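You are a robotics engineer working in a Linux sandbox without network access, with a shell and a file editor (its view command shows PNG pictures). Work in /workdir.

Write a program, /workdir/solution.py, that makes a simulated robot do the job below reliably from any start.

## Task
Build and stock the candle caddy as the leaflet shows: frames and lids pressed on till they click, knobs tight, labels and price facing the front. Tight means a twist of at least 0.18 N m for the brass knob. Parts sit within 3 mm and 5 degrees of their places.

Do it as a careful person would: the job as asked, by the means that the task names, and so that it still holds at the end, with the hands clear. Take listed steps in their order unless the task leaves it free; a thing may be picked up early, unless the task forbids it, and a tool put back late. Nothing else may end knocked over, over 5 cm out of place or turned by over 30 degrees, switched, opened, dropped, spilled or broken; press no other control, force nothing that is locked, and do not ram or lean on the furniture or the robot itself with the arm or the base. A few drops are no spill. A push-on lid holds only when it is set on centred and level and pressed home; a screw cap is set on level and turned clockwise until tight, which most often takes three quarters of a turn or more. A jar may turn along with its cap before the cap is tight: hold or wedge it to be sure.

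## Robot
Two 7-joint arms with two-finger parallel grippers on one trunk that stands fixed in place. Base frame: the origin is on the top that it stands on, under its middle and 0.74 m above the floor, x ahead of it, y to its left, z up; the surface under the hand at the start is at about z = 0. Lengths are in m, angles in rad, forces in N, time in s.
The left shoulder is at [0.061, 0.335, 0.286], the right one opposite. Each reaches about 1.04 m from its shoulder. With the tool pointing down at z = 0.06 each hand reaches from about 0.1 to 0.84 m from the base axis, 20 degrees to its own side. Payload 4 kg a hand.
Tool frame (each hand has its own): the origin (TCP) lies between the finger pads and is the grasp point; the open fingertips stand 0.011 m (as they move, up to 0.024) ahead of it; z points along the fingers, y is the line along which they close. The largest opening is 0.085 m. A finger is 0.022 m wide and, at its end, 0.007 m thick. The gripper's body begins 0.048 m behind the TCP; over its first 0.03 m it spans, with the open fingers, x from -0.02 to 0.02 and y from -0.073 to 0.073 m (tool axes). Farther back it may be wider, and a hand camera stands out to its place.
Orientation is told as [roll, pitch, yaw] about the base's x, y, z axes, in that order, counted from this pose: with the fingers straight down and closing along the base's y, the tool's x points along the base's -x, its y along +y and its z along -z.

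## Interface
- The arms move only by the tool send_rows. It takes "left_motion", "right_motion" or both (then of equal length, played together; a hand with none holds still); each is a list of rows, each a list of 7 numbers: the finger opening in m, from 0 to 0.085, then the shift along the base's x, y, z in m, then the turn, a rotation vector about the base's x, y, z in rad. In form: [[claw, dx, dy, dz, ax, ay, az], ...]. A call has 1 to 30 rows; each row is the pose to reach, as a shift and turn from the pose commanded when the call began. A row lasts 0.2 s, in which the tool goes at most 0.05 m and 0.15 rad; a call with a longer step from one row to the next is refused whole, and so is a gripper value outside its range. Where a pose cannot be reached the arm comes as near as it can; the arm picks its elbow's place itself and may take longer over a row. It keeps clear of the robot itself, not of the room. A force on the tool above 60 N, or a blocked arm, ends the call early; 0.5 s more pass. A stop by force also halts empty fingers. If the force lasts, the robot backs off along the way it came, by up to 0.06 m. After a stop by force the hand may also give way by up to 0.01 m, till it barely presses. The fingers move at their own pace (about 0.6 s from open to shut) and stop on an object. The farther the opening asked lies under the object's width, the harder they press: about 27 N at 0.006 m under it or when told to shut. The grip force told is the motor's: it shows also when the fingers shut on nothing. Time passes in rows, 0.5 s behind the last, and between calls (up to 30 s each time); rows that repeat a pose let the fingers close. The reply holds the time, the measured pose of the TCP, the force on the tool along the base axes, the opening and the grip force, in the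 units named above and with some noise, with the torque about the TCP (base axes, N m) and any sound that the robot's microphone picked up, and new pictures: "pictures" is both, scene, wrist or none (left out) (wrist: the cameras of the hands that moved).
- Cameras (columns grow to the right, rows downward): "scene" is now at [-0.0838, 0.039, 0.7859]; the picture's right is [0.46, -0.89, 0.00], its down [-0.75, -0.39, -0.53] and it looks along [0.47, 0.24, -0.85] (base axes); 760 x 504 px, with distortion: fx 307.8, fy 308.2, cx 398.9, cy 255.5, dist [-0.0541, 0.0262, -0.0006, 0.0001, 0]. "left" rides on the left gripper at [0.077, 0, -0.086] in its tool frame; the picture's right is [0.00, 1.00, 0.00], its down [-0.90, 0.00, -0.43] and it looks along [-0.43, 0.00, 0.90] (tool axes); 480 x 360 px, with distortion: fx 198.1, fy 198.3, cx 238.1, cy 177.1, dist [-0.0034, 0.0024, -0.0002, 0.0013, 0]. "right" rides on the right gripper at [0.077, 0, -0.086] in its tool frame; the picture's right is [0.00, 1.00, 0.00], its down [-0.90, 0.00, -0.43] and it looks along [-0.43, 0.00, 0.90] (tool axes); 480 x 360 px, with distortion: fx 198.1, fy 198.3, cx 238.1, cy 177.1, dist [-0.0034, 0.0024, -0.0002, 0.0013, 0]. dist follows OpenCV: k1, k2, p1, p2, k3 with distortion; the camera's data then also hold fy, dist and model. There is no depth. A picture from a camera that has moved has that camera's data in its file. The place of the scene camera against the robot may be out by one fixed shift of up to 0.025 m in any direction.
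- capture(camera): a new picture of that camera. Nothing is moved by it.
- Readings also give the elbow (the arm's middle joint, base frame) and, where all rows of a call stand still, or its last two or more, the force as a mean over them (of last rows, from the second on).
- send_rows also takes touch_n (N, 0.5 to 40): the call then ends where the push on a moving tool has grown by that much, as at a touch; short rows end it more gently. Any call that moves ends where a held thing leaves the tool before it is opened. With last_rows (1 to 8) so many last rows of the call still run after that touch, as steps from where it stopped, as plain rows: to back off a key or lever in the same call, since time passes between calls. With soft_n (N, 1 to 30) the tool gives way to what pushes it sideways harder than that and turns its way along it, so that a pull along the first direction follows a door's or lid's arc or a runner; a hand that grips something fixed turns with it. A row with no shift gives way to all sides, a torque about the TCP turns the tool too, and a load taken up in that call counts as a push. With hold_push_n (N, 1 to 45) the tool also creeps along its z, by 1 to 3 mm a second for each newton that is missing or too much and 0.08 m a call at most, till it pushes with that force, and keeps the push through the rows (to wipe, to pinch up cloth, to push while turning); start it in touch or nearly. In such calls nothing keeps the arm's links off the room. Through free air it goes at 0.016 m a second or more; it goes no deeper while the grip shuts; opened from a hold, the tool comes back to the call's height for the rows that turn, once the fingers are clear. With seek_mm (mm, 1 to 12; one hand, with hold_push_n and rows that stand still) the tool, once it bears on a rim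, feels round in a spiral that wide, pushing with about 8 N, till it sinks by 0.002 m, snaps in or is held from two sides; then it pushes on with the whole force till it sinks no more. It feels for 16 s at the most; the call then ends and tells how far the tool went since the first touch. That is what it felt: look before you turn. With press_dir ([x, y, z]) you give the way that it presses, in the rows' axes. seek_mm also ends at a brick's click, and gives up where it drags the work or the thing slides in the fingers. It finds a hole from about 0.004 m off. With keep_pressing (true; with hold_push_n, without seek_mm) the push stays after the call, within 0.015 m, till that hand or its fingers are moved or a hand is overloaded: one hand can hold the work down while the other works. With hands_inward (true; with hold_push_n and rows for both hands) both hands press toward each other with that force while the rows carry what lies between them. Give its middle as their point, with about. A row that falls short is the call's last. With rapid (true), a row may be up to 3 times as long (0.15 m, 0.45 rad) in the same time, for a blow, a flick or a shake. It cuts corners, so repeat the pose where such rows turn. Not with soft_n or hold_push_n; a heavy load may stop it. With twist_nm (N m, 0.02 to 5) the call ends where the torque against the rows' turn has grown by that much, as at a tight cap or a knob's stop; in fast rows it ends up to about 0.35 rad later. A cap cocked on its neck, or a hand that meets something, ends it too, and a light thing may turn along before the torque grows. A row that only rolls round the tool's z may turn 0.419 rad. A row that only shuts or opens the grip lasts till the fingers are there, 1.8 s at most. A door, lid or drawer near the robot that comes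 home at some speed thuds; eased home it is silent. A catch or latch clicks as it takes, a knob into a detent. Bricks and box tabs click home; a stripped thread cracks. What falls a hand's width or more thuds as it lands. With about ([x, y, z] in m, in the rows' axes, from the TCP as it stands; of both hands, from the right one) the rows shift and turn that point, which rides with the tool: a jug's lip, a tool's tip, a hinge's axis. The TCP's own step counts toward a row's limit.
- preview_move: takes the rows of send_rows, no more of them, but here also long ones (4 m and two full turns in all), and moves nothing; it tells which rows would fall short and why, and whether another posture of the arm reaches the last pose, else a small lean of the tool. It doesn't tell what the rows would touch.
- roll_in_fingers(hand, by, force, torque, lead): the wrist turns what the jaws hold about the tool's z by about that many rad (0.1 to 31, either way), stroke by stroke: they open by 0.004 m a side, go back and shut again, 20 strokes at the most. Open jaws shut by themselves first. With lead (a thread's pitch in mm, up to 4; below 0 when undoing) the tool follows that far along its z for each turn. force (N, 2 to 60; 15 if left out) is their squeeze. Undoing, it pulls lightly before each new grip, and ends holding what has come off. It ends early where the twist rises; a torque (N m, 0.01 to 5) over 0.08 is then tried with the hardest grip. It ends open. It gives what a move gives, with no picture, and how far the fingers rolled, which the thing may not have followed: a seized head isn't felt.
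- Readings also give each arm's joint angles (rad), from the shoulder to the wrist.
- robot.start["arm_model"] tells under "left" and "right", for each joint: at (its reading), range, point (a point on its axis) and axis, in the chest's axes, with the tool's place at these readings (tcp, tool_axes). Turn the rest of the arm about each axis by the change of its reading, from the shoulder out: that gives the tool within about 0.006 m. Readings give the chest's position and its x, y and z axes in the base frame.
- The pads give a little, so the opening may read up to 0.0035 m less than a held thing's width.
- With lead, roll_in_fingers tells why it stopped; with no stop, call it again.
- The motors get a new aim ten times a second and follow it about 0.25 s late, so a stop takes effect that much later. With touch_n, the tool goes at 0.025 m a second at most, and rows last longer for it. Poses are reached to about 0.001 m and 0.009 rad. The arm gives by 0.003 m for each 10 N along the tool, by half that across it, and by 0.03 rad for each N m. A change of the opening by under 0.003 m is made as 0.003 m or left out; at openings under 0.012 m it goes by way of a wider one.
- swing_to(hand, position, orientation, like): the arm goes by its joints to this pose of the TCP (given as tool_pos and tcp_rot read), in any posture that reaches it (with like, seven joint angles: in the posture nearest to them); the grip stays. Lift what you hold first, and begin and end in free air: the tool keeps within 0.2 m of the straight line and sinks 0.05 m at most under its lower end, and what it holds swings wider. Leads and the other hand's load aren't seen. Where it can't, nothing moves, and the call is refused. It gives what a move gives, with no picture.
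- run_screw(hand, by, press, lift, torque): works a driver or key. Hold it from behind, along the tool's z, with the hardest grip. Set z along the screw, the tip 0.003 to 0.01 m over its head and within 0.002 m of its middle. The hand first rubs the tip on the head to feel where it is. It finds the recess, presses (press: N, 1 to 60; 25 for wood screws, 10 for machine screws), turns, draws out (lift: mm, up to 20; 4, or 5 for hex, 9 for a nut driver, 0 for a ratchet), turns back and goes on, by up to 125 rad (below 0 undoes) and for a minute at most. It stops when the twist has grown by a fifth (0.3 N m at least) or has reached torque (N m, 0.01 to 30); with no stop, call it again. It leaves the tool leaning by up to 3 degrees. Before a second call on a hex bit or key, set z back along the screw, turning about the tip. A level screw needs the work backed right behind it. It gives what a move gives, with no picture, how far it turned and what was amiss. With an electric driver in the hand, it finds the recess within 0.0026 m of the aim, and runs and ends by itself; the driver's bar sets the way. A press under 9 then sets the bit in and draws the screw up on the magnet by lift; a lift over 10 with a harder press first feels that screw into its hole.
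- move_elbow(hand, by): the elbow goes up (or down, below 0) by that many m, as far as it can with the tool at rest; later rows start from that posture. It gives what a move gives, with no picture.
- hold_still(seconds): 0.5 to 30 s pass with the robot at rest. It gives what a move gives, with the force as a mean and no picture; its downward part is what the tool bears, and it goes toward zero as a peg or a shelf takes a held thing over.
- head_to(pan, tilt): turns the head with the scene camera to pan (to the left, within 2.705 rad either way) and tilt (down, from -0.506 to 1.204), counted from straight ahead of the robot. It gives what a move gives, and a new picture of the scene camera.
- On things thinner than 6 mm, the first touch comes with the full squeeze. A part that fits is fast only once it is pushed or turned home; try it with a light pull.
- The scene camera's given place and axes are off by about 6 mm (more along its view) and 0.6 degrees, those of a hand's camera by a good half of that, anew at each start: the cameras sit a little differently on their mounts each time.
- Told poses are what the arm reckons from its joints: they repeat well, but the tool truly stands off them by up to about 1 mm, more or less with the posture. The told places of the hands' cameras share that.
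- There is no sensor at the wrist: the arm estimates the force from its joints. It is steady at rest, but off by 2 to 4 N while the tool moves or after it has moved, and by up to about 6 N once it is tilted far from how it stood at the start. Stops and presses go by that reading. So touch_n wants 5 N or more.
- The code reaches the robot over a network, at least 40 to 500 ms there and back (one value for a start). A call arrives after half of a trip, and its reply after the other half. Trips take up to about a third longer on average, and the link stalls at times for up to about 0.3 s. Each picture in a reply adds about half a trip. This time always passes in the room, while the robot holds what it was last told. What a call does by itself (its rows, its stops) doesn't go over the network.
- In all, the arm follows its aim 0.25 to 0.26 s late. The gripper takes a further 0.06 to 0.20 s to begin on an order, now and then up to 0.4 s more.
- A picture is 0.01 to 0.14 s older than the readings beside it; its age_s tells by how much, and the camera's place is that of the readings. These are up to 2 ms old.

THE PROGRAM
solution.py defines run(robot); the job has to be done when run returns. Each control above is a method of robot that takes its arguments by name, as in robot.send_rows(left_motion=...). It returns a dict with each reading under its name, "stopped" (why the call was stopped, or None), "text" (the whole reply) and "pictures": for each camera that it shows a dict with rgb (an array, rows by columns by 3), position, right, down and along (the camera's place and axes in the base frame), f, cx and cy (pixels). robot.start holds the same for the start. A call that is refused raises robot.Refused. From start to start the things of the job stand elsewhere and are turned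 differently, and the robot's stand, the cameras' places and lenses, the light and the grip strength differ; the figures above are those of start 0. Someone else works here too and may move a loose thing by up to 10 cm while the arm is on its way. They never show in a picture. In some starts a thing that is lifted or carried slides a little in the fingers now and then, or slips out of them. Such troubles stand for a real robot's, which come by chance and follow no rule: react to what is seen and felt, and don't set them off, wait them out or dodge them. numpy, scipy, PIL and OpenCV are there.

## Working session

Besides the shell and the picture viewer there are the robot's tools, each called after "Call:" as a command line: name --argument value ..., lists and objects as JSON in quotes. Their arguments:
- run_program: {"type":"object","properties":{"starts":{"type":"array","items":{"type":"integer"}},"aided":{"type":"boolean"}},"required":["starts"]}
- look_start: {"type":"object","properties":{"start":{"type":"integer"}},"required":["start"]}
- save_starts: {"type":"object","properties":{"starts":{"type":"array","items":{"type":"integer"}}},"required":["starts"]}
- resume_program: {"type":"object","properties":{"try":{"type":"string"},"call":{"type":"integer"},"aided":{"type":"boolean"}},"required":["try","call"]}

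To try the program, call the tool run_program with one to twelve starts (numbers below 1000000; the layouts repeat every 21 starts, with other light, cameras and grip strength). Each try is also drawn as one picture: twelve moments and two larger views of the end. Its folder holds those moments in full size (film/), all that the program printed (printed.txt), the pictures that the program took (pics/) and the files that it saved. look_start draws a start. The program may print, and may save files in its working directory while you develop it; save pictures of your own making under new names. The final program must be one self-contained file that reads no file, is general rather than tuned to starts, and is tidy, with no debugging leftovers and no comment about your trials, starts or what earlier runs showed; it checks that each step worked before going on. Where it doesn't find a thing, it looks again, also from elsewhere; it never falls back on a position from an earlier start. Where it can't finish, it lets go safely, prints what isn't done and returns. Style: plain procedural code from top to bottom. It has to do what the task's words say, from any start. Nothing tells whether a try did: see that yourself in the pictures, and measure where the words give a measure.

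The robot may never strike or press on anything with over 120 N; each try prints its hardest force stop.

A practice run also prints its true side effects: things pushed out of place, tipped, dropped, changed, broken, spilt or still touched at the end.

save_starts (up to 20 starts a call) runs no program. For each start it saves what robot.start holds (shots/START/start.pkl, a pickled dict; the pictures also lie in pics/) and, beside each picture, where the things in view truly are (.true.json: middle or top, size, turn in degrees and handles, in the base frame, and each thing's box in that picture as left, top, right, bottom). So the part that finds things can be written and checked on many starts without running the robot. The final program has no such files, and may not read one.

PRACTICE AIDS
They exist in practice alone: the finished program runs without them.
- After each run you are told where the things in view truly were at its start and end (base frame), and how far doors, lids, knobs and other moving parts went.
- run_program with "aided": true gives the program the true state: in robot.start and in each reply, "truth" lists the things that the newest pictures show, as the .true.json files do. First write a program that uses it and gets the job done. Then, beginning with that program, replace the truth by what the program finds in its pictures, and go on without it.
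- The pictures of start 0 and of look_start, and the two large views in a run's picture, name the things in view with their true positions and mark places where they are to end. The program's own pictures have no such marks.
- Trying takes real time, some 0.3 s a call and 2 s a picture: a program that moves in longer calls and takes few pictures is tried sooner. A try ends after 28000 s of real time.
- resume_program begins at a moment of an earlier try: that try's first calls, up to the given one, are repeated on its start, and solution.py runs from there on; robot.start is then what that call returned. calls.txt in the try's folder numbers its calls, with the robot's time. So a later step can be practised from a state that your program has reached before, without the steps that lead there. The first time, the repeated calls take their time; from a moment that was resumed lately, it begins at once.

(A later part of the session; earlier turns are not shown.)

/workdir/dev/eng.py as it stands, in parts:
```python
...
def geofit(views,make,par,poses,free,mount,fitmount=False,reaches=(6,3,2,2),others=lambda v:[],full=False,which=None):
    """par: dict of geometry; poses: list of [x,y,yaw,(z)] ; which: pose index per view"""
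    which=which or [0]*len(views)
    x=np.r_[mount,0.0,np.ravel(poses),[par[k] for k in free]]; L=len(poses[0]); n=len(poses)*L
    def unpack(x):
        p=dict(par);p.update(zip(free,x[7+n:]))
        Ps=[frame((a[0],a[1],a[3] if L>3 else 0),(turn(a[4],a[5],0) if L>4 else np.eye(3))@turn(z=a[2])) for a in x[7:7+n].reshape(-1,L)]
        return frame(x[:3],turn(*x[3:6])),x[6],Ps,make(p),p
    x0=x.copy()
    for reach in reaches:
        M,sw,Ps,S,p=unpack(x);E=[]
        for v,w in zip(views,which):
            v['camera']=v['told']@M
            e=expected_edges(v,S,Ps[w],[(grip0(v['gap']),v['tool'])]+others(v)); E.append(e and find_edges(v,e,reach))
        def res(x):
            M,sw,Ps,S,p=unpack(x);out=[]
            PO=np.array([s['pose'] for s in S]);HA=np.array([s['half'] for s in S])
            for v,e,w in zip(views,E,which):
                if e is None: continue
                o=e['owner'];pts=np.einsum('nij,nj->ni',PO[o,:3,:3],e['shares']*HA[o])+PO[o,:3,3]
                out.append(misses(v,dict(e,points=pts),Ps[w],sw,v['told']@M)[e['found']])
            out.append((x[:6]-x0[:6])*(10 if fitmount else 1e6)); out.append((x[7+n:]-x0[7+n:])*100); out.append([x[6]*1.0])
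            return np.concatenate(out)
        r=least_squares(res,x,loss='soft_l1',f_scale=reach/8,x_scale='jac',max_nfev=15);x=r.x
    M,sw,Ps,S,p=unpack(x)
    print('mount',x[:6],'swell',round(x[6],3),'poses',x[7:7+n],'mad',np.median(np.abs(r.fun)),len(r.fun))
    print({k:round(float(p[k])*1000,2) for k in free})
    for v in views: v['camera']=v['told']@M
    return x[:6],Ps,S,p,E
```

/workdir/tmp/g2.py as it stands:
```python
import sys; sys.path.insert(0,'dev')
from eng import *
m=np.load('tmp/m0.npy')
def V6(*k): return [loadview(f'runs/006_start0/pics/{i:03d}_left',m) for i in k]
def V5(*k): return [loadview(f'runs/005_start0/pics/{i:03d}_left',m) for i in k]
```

View /workdir/tmp/a.png

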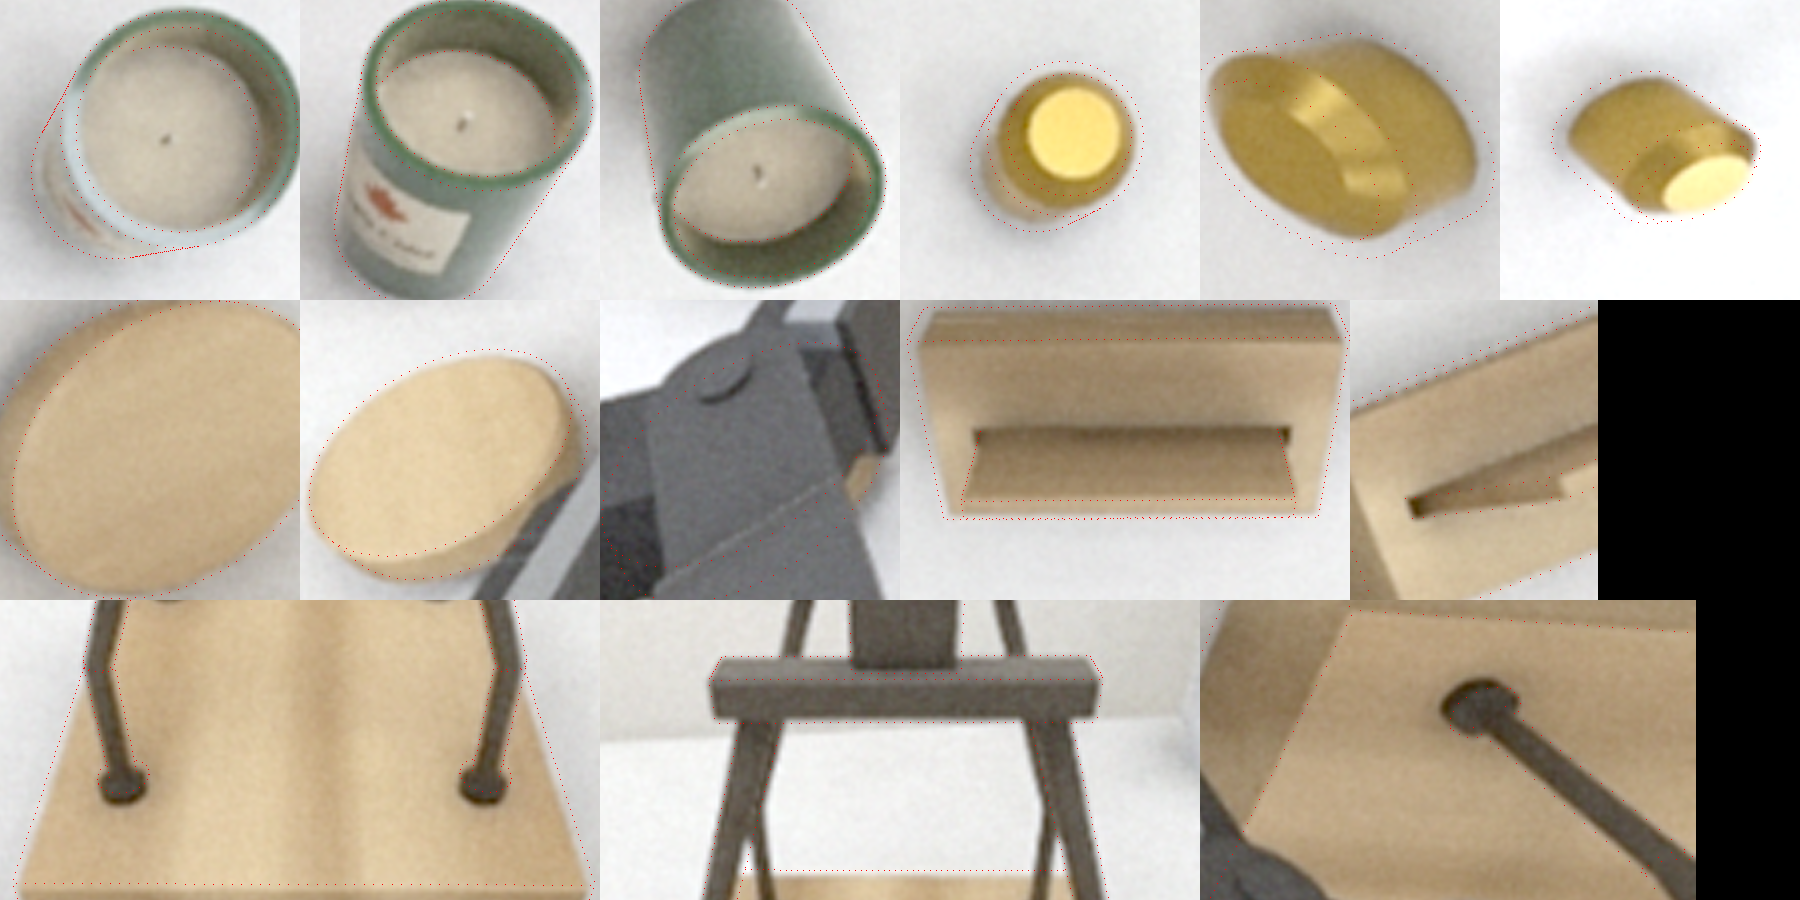

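```bash
cd /workdir; sed -i 's/out.append(\[x\[6\]\*1.0\])/out.append([(x[6]+0.1)*1e4])/; s/x=np.r_\[mount,0.0,/x=np.r_[mount,-0.1,/' dev/eng.py; python3 tmp/g4.py | tail -12; python3 tmp/g3.py
```

```text
mount [ 0.0011 -0.0041 -0.0001  0.0019 -0.002  -0.0045] swell -0.1 poses [0.421  0.565  0.2344] mad 0.8085253704653778 322
{'R': 23.5, 'r': 20.5, 'w': 47.0}
mount [ 0.0011 -0.0041 -0.0001  0.0019 -0.002  -0.0045] swell -0.1 poses [    0.5434     0.5521 -1143.5344] mad 0.7895708346820975 262
{'R': 12.56, 'r': 9.47, 'h': 21.34}
mount [ 0.0011 -0.0041 -0.0001  0.0019 -0.002  -0.0045] swell -0.1 poses [ 0.403 -0.022  0.   ] mad 0.6077769274653506 371
{'R': 24.5, 'h': 7.0, 'H': 17.0}
mount [ 0.0011 -0.0041 -0.0001  0.0019 -0.002  -0.0045] swell -0.1 poses [0.5519 0.6859 1.9466] mad 0.2864463944218968 345
{'a': 40.66, 'b': 20.45, 'h': 15.57}
mount [ 0.0011 -0.0041 -0.0001  0.0019 -0.002  -0.0045] swell -0.1 poses [ 0.2838 -0.0961  1.4384] mad 0.2776801437089573 710
{'a': 73.28, 'b': 60.02, 'h': 28.78}
mount [ 0.0011 -0.0041 -0.0001  0.0019 -0.002  -0.0045] swell -0.1 poses [ 0.2893 -0.0531  1.445 ] mad 0.34153499280845534 751
{'w': 7.88, 'c0': 116.27, 'c1': 121.69, 'top': 228.45, 'cw': 28.84, 'y': 42.36, 'k': 63.17, 'r': 2.76, 'y2': 22.58, 'col': 31.7, 'cr': 5.63}
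mount [ 0.0011 -0.0041 -0.0001  0.0019 -0.002  -0.0045] swell -0.1 poses [0.5129 0.2587 1.5938] mad 0.41541002105440683 4482
{'a': 140.28, 'b': 149.74, 'L': 158.17, 'W': 28.88, 'z1': 3.29, 'rx': 120.48, 'ry': 27.87, 'rz': 25.35, 'rr': 1.91, 'bx': 120.03, 'c': 9.69}
mount [ 0.0011 -0.0041 -0.0001  0.0019 -0.002  -0.0045] swell -0.1 poses [0.5129 0.2587 1.5938] mad 0.38259300045404254 4061
{'a': 140.28, 'b': 149.51, 'L': 158.17, 'W': 28.88, 'z1': 3.27, 'rx': 120.7, 'ry': 28.14, 'rz': 25.09, 'rr': 1.39, 'bx': 120.02, 'c': 9.69}
mount [ 0.0011 -0.0041 -0.0001  0.0019 -0.002  -0.0045] swell -0.1 poses [0.1781 0.2217 1.4952] mad 0.41625166660507784 923
{'L': 162.98, 'W': 9.61, 'H': 16.72, 'x': 145.64, 'r': 4.5}
```

```bash
cd /workdir; ls; ls src dev tmp runs; wc -l src/* dev/*.py
```

```text
dev
pics
runs
shots
solution.py
src
start0
tmp
dev:
base.py
cam.py
eng.py
ex1.py
kin.py
mont.py

runs:
002_start1
003_start0
004_start0
005_start0
006_start0

src:
10_head.py
20_solids.py
40_fit.py

tmp:
a.png
b.png
c.png
g2.py
g3.py
g4.py
g_base.py
g_base2.py
l.txt
lay.py
m0.npy
t.py
   67 src/10_head.py
   32 src/20_solids.py
  171 src/40_fit.py
   74 dev/base.py
   37 dev/cam.py
   87 dev/eng.py
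   44 dev/ex1.py
   23 dev/kin.py
   10 dev/mont.py
  545 total
```

```bash
cd /workdir; cat src/10_head.py src/20_solids.py src/40_fit.py
```

```text
"""Builds and stocks the candle caddy."""
import cv2
import numpy as np
from scipy.ndimage import gaussian_filter1d
from scipy.optimize import least_squares
from scipy.spatial.transform import Rotation

PI = np.pi
DOWN = np.diag([-1.0, 1.0, -1.0])      # tool axes with the fingers straight down

# What the program knows while it runs; filled in by run().
state = {}


# ---------------------------------------------------------------- geometry

def frame(at=(0, 0, 0), axes=np.eye(3)):
    pose = np.eye(4)
    pose[:3, :3], pose[:3, 3] = axes, at
    return pose


def turn(x=0.0, y=0.0, z=0.0):
    return Rotation.from_rotvec([x, y, z]).as_matrix()


def upright(x, y, z, yaw):
    return frame((x, y, z), turn(z=yaw))


def inverse(pose):
    return frame(-pose[:3, :3].T @ pose[:3, 3], pose[:3, :3].T)


def apply(pose, points):
    return np.asarray(points, float) @ pose[:3, :3].T + pose[:3, 3]


def yaw_of(pose):
    return np.arctan2(pose[1, 0] - pose[0, 1], pose[0, 0] + pose[1, 1])


def lean_of(pose):
    return np.arccos(np.clip(pose[2, 2], -1, 1))


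def wrap(angle):
    return (angle + PI) % (2 * PI) - PI


def unit(vector):
    return vector / np.linalg.norm(vector, axis=-1, keepdims=True)


def turn_between(a, b):
    """Rotation vector, in base axes, that takes the axes of pose a to those of pose b."""
    return Rotation.from_matrix(b[:3, :3] @ a[:3, :3].T).as_rotvec()


def distance(a, b):
    return np.linalg.norm(a[:3, 3] - b[:3, 3])


def shifted(pose, by):
    return frame(pose[:3, 3] + by, pose[:3, :3])


# ---------------------------------------------------------------- shapes of the parts

# Colours as shares of the table's colour. Nothing is measured against "unknown".
PAINTS = {"table": (1.0, 1.0, 1.0), "iron": (0.29, 0.28, 0.27), "hole": (0.08, 0.08, 0.08),
          "oak": (0.88, 0.72, 0.48), "walnut": (0.52, 0.35, 0.28), "brass": (0.72, 0.52, 0.1),
          "brown": (0.45, 0.33, 0.26), "green": (0.22, 0.33, 0.25), "wax": (0.78, 0.73, 0.64),
          "label": (0.92, 0.9, 0.84), "unknown": (0.0, 0.0, 0.0)}
PAINT_INDEX = {name: i for i, name in enumerate(PAINTS)}
COLOURS = np.array(list(PAINTS.values()))


def block(x, y, z, paint):
    """A box given by its three ranges."""
    ranges = np.array([x, y, z], float)
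    return {"pose": frame(ranges.mean(1)), "half": np.abs(ranges[:, 1] - ranges[:, 0]) / 2,
            "round": False, "bore": 0.0, "paint": PAINT_INDEX[paint]}


def rod(a, b, radius, paint, bore=0.0):
    """A cylinder from a to b, a tube if it has a bore."""
    a, b = np.array(a, float), np.array(b, float)
    z = unit(b - a)
    x = unit(np.cross((0, 1, 0) if abs(z[1]) < 0.9 else (1, 0, 0), z))
    return {"pose": frame((a + b) / 2, np.column_stack([x, np.cross(z, x), z])),
            "half": np.array([radius, radius, np.linalg.norm(b - a) / 2]),
            "round": True, "bore": bore, "paint": PAINT_INDEX[paint]}


def disc(x, y, z, radius, paint, bore=0.0):
    return rod((x, y, z[0]), (x, y, z[1]), radius, paint, bore)


# ---------------------------------------------------------------- fitting shapes to pictures

CORNERS = np.array([(x, y, z) for x in (-1, 1) for y in (-1, 1) for z in (-1, 1)], float)


def project(view, points, camera=None):
    """Pixels of base-frame points."""
    q = apply(inverse(view["camera"] if camera is None else camera), points)
    depth = np.maximum(q[..., 2], 1e-3)
    x, y = np.clip(q[..., 0] / depth, -2, 2), np.clip(q[..., 1] / depth, -2, 2)
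    k1, k2, p1, p2, k3 = view["dist"]
    r2 = x * x + y * y
    gain = 1 + r2 * (k1 + r2 * (k2 + r2 * k3))
    lens = view["lens"]
    return np.stack([lens[0, 0] * (x * gain + 2 * p1 * x * y + p2 * (r2 + 2 * x * x)) + lens[0, 2],
                     lens[1, 1] * (y * gain + p1 * (r2 + 2 * y * y) + 2 * p2 * x * y) + lens[1, 2]], -1)


def rays_of(view, pixels):
    flat = cv2.undistortPoints(pixels.reshape(-1, 1, 2).astype(float), view["lens"], view["dist"])[:, 0]
    return unit(np.column_stack([flat, np.ones(len(flat))]) @ view["camera"][:3, :3].T)


def in_picture(view, pixels, margin):
    rows, columns = view["rgb"].shape[:2]
    return np.all((pixels > margin) & (pixels < np.array([columns, rows]) - 1 - margin), -1)


def sample(picture, pixels):
    """The picture's values at a 2-d array of pixels."""
    pixels = pixels.astype(np.float32)
    return cv2.remap(picture, pixels[..., 0], pixels[..., 1], cv2.INTER_CUBIC, borderMode=cv2.BORDER_REPLICATE)


def round_span(origin, rays, radius):
    a = rays[:, 0] ** 2 + rays[:, 1] ** 2
    b = rays[:, :2] @ origin[:2]
    square = b * b - a * (origin[:2] @ origin[:2] - radius ** 2)
    root = np.sqrt(np.where(square > 0, square, np.nan))
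    return (-b - root) / a, (-b + root) / a


def cast(view, scene, pixels):
    """Paint and distance of the first solid behind each pixel. A scene is a list of (solids, pose)."""
    flat = pixels.reshape(-1, 2)
    rays, eye = rays_of(view, flat), view["camera"][:3, 3]
    paint, depth = np.zeros(len(flat), int), np.full(len(flat), np.inf)
    for solids, pose in scene:
        poses = pose @ np.array([solid["pose"] for solid in solids])
        halves = np.array([solid["half"] for solid in solids])
        outlines = project(view, np.einsum("sij,skj->ski", poses[:, :3, :3], halves[:, None] * CORNERS)
                           + poses[:, None, :3, 3])
        for solid, place, low, high in zip(solids, poses, outlines.min(1) - 4, outlines.max(1) + 4):
            some = np.flatnonzero((flat[:, 0] > low[0]) & (flat[:, 0] < high[0])
                                  & (flat[:, 1] > low[1]) & (flat[:, 1] < high[1]))
            if len(some) == 0:
                continue
            origin, local = (eye - place[:3, 3]) @ place[:3, :3], rays[some] @ place[:3, :3] + 1e-12
            a, b = (-solid["half"] - origin) / local, (solid["half"] - origin) / local
            enter, leave = np.minimum(a, b).max(1), np.maximum(a, b).min(1)
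            if solid["round"]:
                a, b = round_span(origin, local, solid["half"][0])
                enter, leave = np.maximum(enter, a), np.minimum(leave, b)
            if solid["bore"]:
                a, b = round_span(origin, local, solid["bore"])
                enter = np.where((enter > a) & (enter < b), b, enter)
            hit = (enter < leave) & (enter > 0) & (enter < depth[some])
            paint[some[hit]], depth[some[hit]] = solid["paint"], enter[hit]
    return paint.reshape(pixels.shape[:-1]), depth.reshape(pixels.shape[:-1])


def edges_of(solid, eye, focal):
    """Points on a solid's edges (in shares of its half sizes), their directions, and a wire's half width."""
    half, points, directions = solid["half"], [], []
    pixel = np.linalg.norm(eye) / focal
    spacing = 2.5 * pixel

    def line(through, axis):
        count = int(max(1, 2 * half[axis] / spacing))
        along = np.tile(np.array(through, float), (count, 1))
        along[:, axis] = (np.arange(count) + 0.5) * 2 / count - 1
        points.append(along)
        directions.append(np.tile(np.eye(3)[axis], (count, 1)))

    if solid["round"]:
        for radius in (r for r in (half[0], solid["bore"]) if r > 2 * pixel):
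            angles = np.linspace(0, 2 * PI, int(max(10, 2 * PI * radius / spacing)), endpoint=False)
            x, y = np.cos(angles), np.sin(angles)
            for end in (-1, 1):
                points.append(np.column_stack([x * radius / half[0], y * radius / half[0], np.full(len(x), end)]))
                directions.append(np.column_stack([-y, x, np.zeros(len(x))]))
        for side in (-1, 1):
            angle = np.arctan2(eye[1], eye[0]) + side * np.arccos(min(1, half[0] / np.hypot(*eye[:2])))
            line((np.cos(angle), np.sin(angle), 0), 2)
    else:
        for axis in range(3):
            for corner in CORNERS[CORNERS[:, axis] > 0]:
                line(corner, axis)
    steps = sum(map(len, points))
    if solid["round"] and half[0] < min(2.5 * pixel, half[2]):
        line((0, 0, 0), 2)
    points = np.vstack(points)
    return points, np.vstack(directions), np.where(np.arange(len(points)) < steps, 0.0, half[0])


def expected_edges(view, solids, pose, others):
    """The places where a part should show a clear step of colour, or a thin wire, in a view."""
    eye, focal = view["camera"][:3, 3], view["lens"][0, 0]
    parts = []
    for index, solid in enumerate(solids):
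        shares, directions, wire = edges_of(solid, apply(inverse(pose @ solid["pose"]), eye), focal)
        parts.append((apply(solid["pose"], shares * solid["half"]), directions @ solid["pose"][:3, :3].T, wire,
                      shares, np.full(len(wire), index)))
    points, directions, wire, shares, owner = (np.concatenate(column) for column in zip(*parts))
    world = apply(pose, points)
    pixels = project(view, world)
    along = project(view, apply(pose, points + 1e-4 * directions)) - pixels
    away = np.linalg.norm(world - eye, axis=1)
    scene = [(solids, pose)] + others
    keep = np.flatnonzero(in_picture(view, pixels, 5) & (np.linalg.norm(along, axis=1) * away > 2e-5 * focal))
    if len(keep):
        keep = keep[cast(view, scene, pixels[keep])[1] > away[keep] - 0.0005 - 4 * wire[keep]]
    if len(keep) == 0:
        return None
    normal = unit(along[keep])[:, ::-1] * (1, -1)
    width = np.linalg.norm(project(view, world[keep] + wire[keep, None] * unit(
        np.cross(directions[keep] @ pose[:3, :3].T, world[keep] - eye))) - pixels[keep], axis=1)
    steps = np.array([-3.0, -2.0, -1.0, -0.1, 0.1, 1.0, 2.0, 3.0])
    offsets = steps + np.sign(steps) * 1.15 * width[:, None]
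    paint = cast(view, scene, pixels[keep, None] + offsets[..., None] * normal[:, None])[0]
    own = np.array([solid["paint"] for solid in solids])[owner[keep]]
    before, after = paint[:, 0], np.where(width > 0, own, paint[:, -1])
    contrast = COLOURS[after] - COLOURS[before]
    clean = (paint[:, :4] == paint[:, :1]).all(1) & (paint[:, 4:] == paint[:, -1:]).all(1)
    clean &= np.where(width > 0, paint[:, 0] == paint[:, -1], True) & (paint != PAINT_INDEX["unknown"]).all(1)
    clean &= np.linalg.norm(contrast, axis=1) > 0.3
    if not clean.any():
        return None
    keep = keep[clean]
    return {"points": points[keep], "pixels": pixels[keep], "normal": normal[clean], "width": width[clean],
            "contrast": contrast[clean], "shares": shares[keep], "owner": owner[keep]}


def find_edges(view, edges, reach):
    """Searches across each expected edge; adds where the picture has it and whether it was there."""
    offsets = np.arange(-reach - 4, reach + 4.1, 0.5)
    normal = edges["normal"]
    across = edges["pixels"][:, None] + offsets[None, :, None] * normal[:, None]
    along = (normal[:, ::-1] * (1, -1))[:, None]
    colours = sum(sample(view["rgb"], across + side * along) for side in (-0.8, 0, 0.8)) / 3
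    profile = np.einsum("nkc,nc->nk", colours, edges["contrast"]) / (edges["contrast"] ** 2).sum(1)[:, None]
    step = 7 * gaussian_filter1d(profile, 1.6, axis=1, order=1, mode="nearest")
    ridge = -22 * gaussian_filter1d(profile, 2.6, axis=1, order=2, mode="nearest")
    response = np.where(edges["width"][:, None] > 0, ridge, step)
    peaks = (response >= np.roll(response, 1, 1)) & (response > np.roll(response, -1, 1)) & (np.abs(offsets) <= reach)
    merit = np.where(peaks, np.minimum(response, 0.7) * (1 - 0.5 * (offsets / reach) ** 2), 0)
    best, rows = np.clip(merit.argmax(1), 1, len(offsets) - 2), np.arange(len(normal))
    left, middle, right = (response[rows, best + k] for k in (-1, 0, 1))
    found = (merit.max(1) > 0) & (middle > 0.18)
    offset = offsets[best] + 0.25 * (left - right) / np.minimum(left - 2 * middle + right, -1e-6)
    offset = np.where(found, offset, 0)
    return dict(edges, found=found, target=edges["pixels"] + offset[:, None] * normal,
                swell=np.where(edges["width"] > 0, 0, np.sign(edges["contrast"].sum(1))))


def misses(view, edges, pose, swell, camera=None):
    """Pixels by which the found edges lie off the part's; dark things seem larger by swell."""
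    pixels = project(view, apply(pose, edges["points"]), camera)
    return ((edges["target"] - pixels) * edges["normal"]).sum(1) - swell * edges["swell"]
```

```bash
cd /workdir; cat dev/kin.py dev/base.py dev/eng.py
```

```text
import numpy as np
from scipy.spatial.transform import Rotation as Rot
R0=np.diag([-1.,1.,-1.])
def fk(model,q,chest=(0,0,0.2858)):
    R=np.eye(3); t=np.zeros(3); pts=[]; axs=[]
    for p,a,at,qi in zip(model['point'],model['axis'],model['at'],q):
        p=np.array(p);a=np.array(a);a=a/np.linalg.norm(a)
        pts.append(R@p+t+chest); axs.append(R@a)
        Ri=Rot.from_rotvec(a*(qi-at)).as_matrix()
        t=R@(p-Ri@p)+t; R=R@Ri
    return R@np.array(model['tcp'])+t+chest, R@np.array(model['tool_axes']).T, np.array(pts), np.array(axs)
def ik(model,p,Rt,q0,it=100):
    q=np.array(q0,float); lo,hi=np.array(model['range']).T
    for i in range(it):
        x,R,pts,axs=fk(model,q)
        e=np.r_[p-x,0.3*Rot.from_matrix(Rt@R.T).as_rotvec()]
        if np.linalg.norm(e)<1e-4: return q,0
        J=np.vstack([np.cross(axs,x-pts).T,0.3*axs.T])
        dq=J.T@np.linalg.solve(J@J.T+1e-4*np.eye(6),e)
        dq*=min(1,0.3/np.abs(dq).max())
        q=np.clip(q+dq,lo,hi)
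    return q,np.linalg.norm(e)
def rpy(r,p,y): return Rot.from_euler('xyz',[r,p,y]).as_matrix()@R0
import numpy as np, cv2, pickle, os
from scipy.spatial.transform import Rotation as Rot
np.set_printoptions(precision=4,suppress=True,linewidth=160)
R0=np.diag([-1.,1.,-1.])
G={}
def rpy(r,p,y): return Rot.from_euler('xyz',[r,p,y]).as_matrix()@R0
def init(robot):
    G['robot']=robot; G['s']=robot.start
    G['gap']={h:min(0.085,robot.start[h+'_finger_gap']) for h in ('left','right')}
    G['n']=0
def pose(h):
    s=G['s']; return np.array(s[h+'_tool_pos']), rpy(*s[h+'_tcp_rot'])
def upd(r):
    if 'left_tool_pos' in r: G['s']=r
    return r
def show(h,tag=''):
    s=G['s']
    print(tag,h,'t',s['t'],'p',s[h+'_tool_pos'],'r',s[h+'_tcp_rot'],'F',s[h+'_wrist_force'],'M',s[h+'_moment'],'gap',s[h+'_finger_gap'],s[h+'_grip_force'],'stop',s['stopped'],'q',s[h+'_joint angles'])
def go(h,p=None,R=None,gap=None,step=0.04,astep=0.13,hold=0,**kw):
    robot=G['robot']
    if gap is not None: G['gap'][h]=gap
    g=G['gap'][h]
    while True:
        p0,Ra=pose(h)
        d=np.zeros(3) if p is None else np.array(p)-p0
        w=np.zeros(3) if R is None else Rot.from_matrix(R@Ra.T).as_rotvec()
        n=int(max(1,np.ceil(np.linalg.norm(d)/step),np.ceil(np.linalg.norm(w)/astep)))
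        m=min(n,30-hold)
        rows=[[g,*(d*(i+1)/n),*(w*(i+1)/n)] for i in range(m)]
        rows+=[rows[-1]]*hold
        r=upd(robot.send_rows(**{h+'_motion':[[float(v) for v in x] for x in rows]},**kw))
        if m==n or r['stopped']: return r
def snap(h,name=None):
    r=G['robot'].capture(camera=h)
    pic=r['pictures'][h]
    G['n']+=1
    name=name or f"p{G['n']:03d}"
    s=G['s']
    pickle.dump(dict(pic=pic,state={k:v for k,v in s.items() if k not in('pictures',)}),open(f'{name}.pkl','wb'))
    return pic
def view(h,P,d,yaw=0.0,tilt=0.0,off=0.15,name=None,move=True):
    """camera looks at P from distance d; tilt = camera's lean from straight down toward heading yaw"""
    R=rpy(0,0.445-tilt,yaw)
    al=R@np.array([-0.43,0,0.9]); dn=R@np.array([-0.9,0,-0.43])
    v=al-off*dn; v/=np.linalg.norm(v)
    p=np.array(P)-v*d-R@np.array([0.077,0,-0.086])
    if not move: return p,R
    go(h,p,R); show(h,name or ''); return snap(h,name)
SH={'left':np.array([0.06,0.33]),'right':np.array([0.06,-0.33])}
def azim(h,p): return np.arctan2(p[1]-SH[h][1],p[0]-SH[h][0])
def near(a,b): return b+(a-b+np.pi)%(2*np.pi)-np.pi
def euler(h):
    s=G['s']; r,p,y=s[h+'_tcp_rot']; q=s[h+'_joint angles']; az=azim(h,s[h+'_tool_pos'])
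    return np.array([r,p,near(y,az-np.pi+(-q[6] if h=='left' else q[6]))])
def goe(h,p,e,gap=None,hold=0,**kw):
    robot=G['robot']
    if gap is not None: G['gap'][h]=gap
    g=G['gap'][h]
    p=np.array(p,float); e=np.array(e,float); e[2]=near(e[2],azim(h,p)-np.pi)
    e0=euler(h)
    while True:
        p0,Ra=pose(h); e1=euler(h); e1[2]=near(e1[2],e0[2]); e0=e1
        n=int(max(1,np.ceil(np.linalg.norm(p-p0)/0.04),np.ceil(np.linalg.norm(e-e0)/0.13)))
        m=min(n,22)
        rows=[[g,*((p-p0)*(i+1)/n),*Rot.from_matrix(rpy(*(e0+(e-e0)*(i+1)/n))@Ra.T).as_rotvec()] for i in range(m)]
        rows+=[rows[-1]]*hold
        r=upd(robot.send_rows(**{h+'_motion':[[float(v) for v in x] for x in rows]},**kw))
        if m==n or r['stopped']: return r
        e0=e0+(e-e0)*m/n
def viewe(h,P,d,yaw=0.0,tilt=0.0,off=0.15,name=None):
    p,R=view(h,P,d,yaw,tilt,off,move=False)
    goe(h,p,(0,0.445-tilt,yaw)); 
    print('err',pose(h)[0]-p,Rot.from_matrix(pose(h)[1]@R.T).as_rotvec(),G['s'][h+'_joint angles'])
    return snap(h,name)
import glob,json,pickle,os
_root='/workdir/src/'
for _f in sorted(glob.glob(_root+'*.py')):
    exec(compile(open(_f).read(),_f,'exec'),globals())
np.set_printoptions(precision=4,suppress=True,linewidth=170)
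CAM_IN_TOOL=frame((0.077,0,-0.086),np.array([[0,1,0],[-0.9029,0,-0.4298],[-0.4298,0,0.9029]]).T)
def loadview(f,mount=None,gap=0.085):
    f=f[:-4] if f.endswith('.png') else f
    c=json.load(open(f+'.json')); rgb=cv2.imread(f+'.png')[:,:,::-1].astype(np.float32)
    A=np.array([c['right'],c['down'],c['along']]).T;U,_,Vt=np.linalg.svd(A)
    told=frame(c['position'],U@Vt)
    g=rgb.sum(2); white=np.median(rgb[g>np.percentile(g,70)],0)
    v=dict(rgb=rgb/white,raw=rgb,told=told,camera=told,lens=np.array([[c['f'],0,c['cx']],[0,c['fy'],c['cy']],[0,0,1]]),dist=np.array(c['dist'],float),gap=gap,name=f)
    v['tool']=told@inverse(CAM_IN_TOOL)
    if mount is not None: v['camera']=told@frame(mount[:3],turn(*mount[3:]))
    return v
def overlay(view,edges_list,sc=3,gamma=0.7):
    im=(255*np.clip(view['rgb']*0.9,0,1)**gamma).astype(np.uint8)[:,:,::-1]
    im=cv2.resize(im,None,fx=sc,fy=sc,interpolation=cv2.INTER_CUBIC)
    for e in edges_list:
        if e is None: continue
        for i,p in enumerate(e['pixels']):
            q=tuple(int(round(x)) for x in (p+0.5)*sc-0.5)
            ok='found' in e and e['found'][i]
            cv2.circle(im,q,1,((0,255,0) if np.linalg.norm(e['target'][i]-p)<0.6 else (0,200,255)) if ok else (0,0,255),-1)
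    return im
def wireframe(view,scene,sc=3,gamma=0.6):
    H,W=view['rgb'].shape[:2]
    im=(255*np.clip(view['rgb']*0.9,0,1)**gamma).astype(np.uint8)[:,:,::-1]
    im=cv2.resize(im,None,fx=sc,fy=sc,interpolation=cv2.INTER_CUBIC)
    for solids,pose in scene:
        for s in solids:
            sh,d,w=edges_of(s,apply(inverse(pose@s['pose']),view['camera'][:3,3]),view['lens'][0,0]*1.5)
            P=apply(pose@s['pose'],sh*s['half']);px=project(view,P)
            ok=in_picture(view,px,0)
            if not ok.any(): continue
            P,px,w=P[ok],px[ok],w[ok]
            vis=cast(view,scene,px)[1]>np.linalg.norm(P-view['camera'][:3,3],axis=1)-0.0005-4*w
            for p in px[vis]:
                q=np.round((p+0.5)*sc-0.5).astype(int); im[q[1],q[0]]=(0,0,255)
    return im
def ortho(view,pose,nx,ny,res):
    u,v=np.meshgrid((np.arange(nx)-(nx-1)/2)*res,-(np.arange(ny)-(ny-1)/2)*res)
    im=sample(view['rgb'],project(view,apply(pose,np.stack([u,v,0*u],-1))))
    return (255*np.clip(im*0.9,0,1)**0.6).astype(np.uint8)[:,:,::-1].copy()
def ruler(im,res,step=0.01):
    H,W=im.shape[:2]
    for t in np.arange(-0.3,0.3,step):
        x=int(round(t/res+(W-1)/2));y=int(round(t/res+(H-1)/2));big=abs(round(t/step))%5==0
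        cv2.line(im,(x,0),(x,14 if big else 6),(0,0,255));cv2.line(im,(0,y),(14 if big else 6,y),(0,0,255))
    return im
def finger_tip(gap): return 0.011+0.013*(1-(gap/0.085)**2.3)
def grip0(gap):
    tip=finger_tip(gap);g=gap/2
    s=[block((-0.04,0.04),(-0.045,0.045),(-0.09,-0.066),'unknown'),block((-0.021,0.021),(-0.075,0.075),(-0.09,-0.046),'unknown')]
    for k in(-1,1):
        s+=[block((-0.013,0.013),(k*(g-0.001),k*(g+0.017)),(tip-0.04,tip+0.002),'unknown'),block((-0.022,0.022),(k*(g-0.012),k*(g+0.04)),(-0.05,tip-0.034),'unknown')]
    return s
def geofit(views,make,par,poses,free,mount,fitmount=False,reaches=(6,3,2,2),others=lambda v:[],full=False,which=None):
    """par: dict of geometry; poses: list of [x,y,yaw,(z)] ; which: pose index per view"""
    which=which or [0]*len(views)
    x=np.r_[mount,-0.1,np.ravel(poses),[par[k] for k in free]]; L=len(poses[0]); n=len(poses)*L
    def unpack(x):
        p=dict(par);p.update(zip(free,x[7+n:]))
        Ps=[frame((a[0],a[1],a[3] if L>3 else 0),(turn(a[4],a[5],0) if L>4 else np.eye(3))@turn(z=a[2])) for a in x[7:7+n].reshape(-1,L)]
        return frame(x[:3],turn(*x[3:6])),x[6],Ps,make(p),p
    x0=x.copy()
    for reach in reaches:
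        M,sw,Ps,S,p=unpack(x);E=[]
        for v,w in zip(views,which):
            v['camera']=v['told']@M
            e=expected_edges(v,S,Ps[w],[(grip0(v['gap']),v['tool'])]+others(v)); E.append(e and find_edges(v,e,reach))
        def res(x):
            M,sw,Ps,S,p=unpack(x);out=[]
            PO=np.array([s['pose'] for s in S]);HA=np.array([s['half'] for s in S])
            for v,e,w in zip(views,E,which):
                if e is None: continue
                o=e['owner'];pts=np.einsum('nij,nj->ni',PO[o,:3,:3],e['shares']*HA[o])+PO[o,:3,3]
                out.append(misses(v,dict(e,points=pts),Ps[w],sw,v['told']@M)[e['found']])
            out.append((x[:6]-x0[:6])*(10 if fitmount else 1e6)); out.append((x[7+n:]-x0[7+n:])*100); out.append([(x[6]+0.1)*1e4])
            return np.concatenate(out)
        r=least_squares(res,x,loss='soft_l1',f_scale=reach/8,x_scale='jac',max_nfev=15);x=r.x
    M,sw,Ps,S,p=unpack(x)
    print('mount',x[:6],'swell',round(x[6],3),'poses',x[7:7+n],'mad',np.median(np.abs(r.fun)),len(r.fun))
    print({k:round(float(p[k])*1000,2) for k in free})
    for v in views: v['camera']=v['told']@M
    return x[:6],Ps,S,p,E
```

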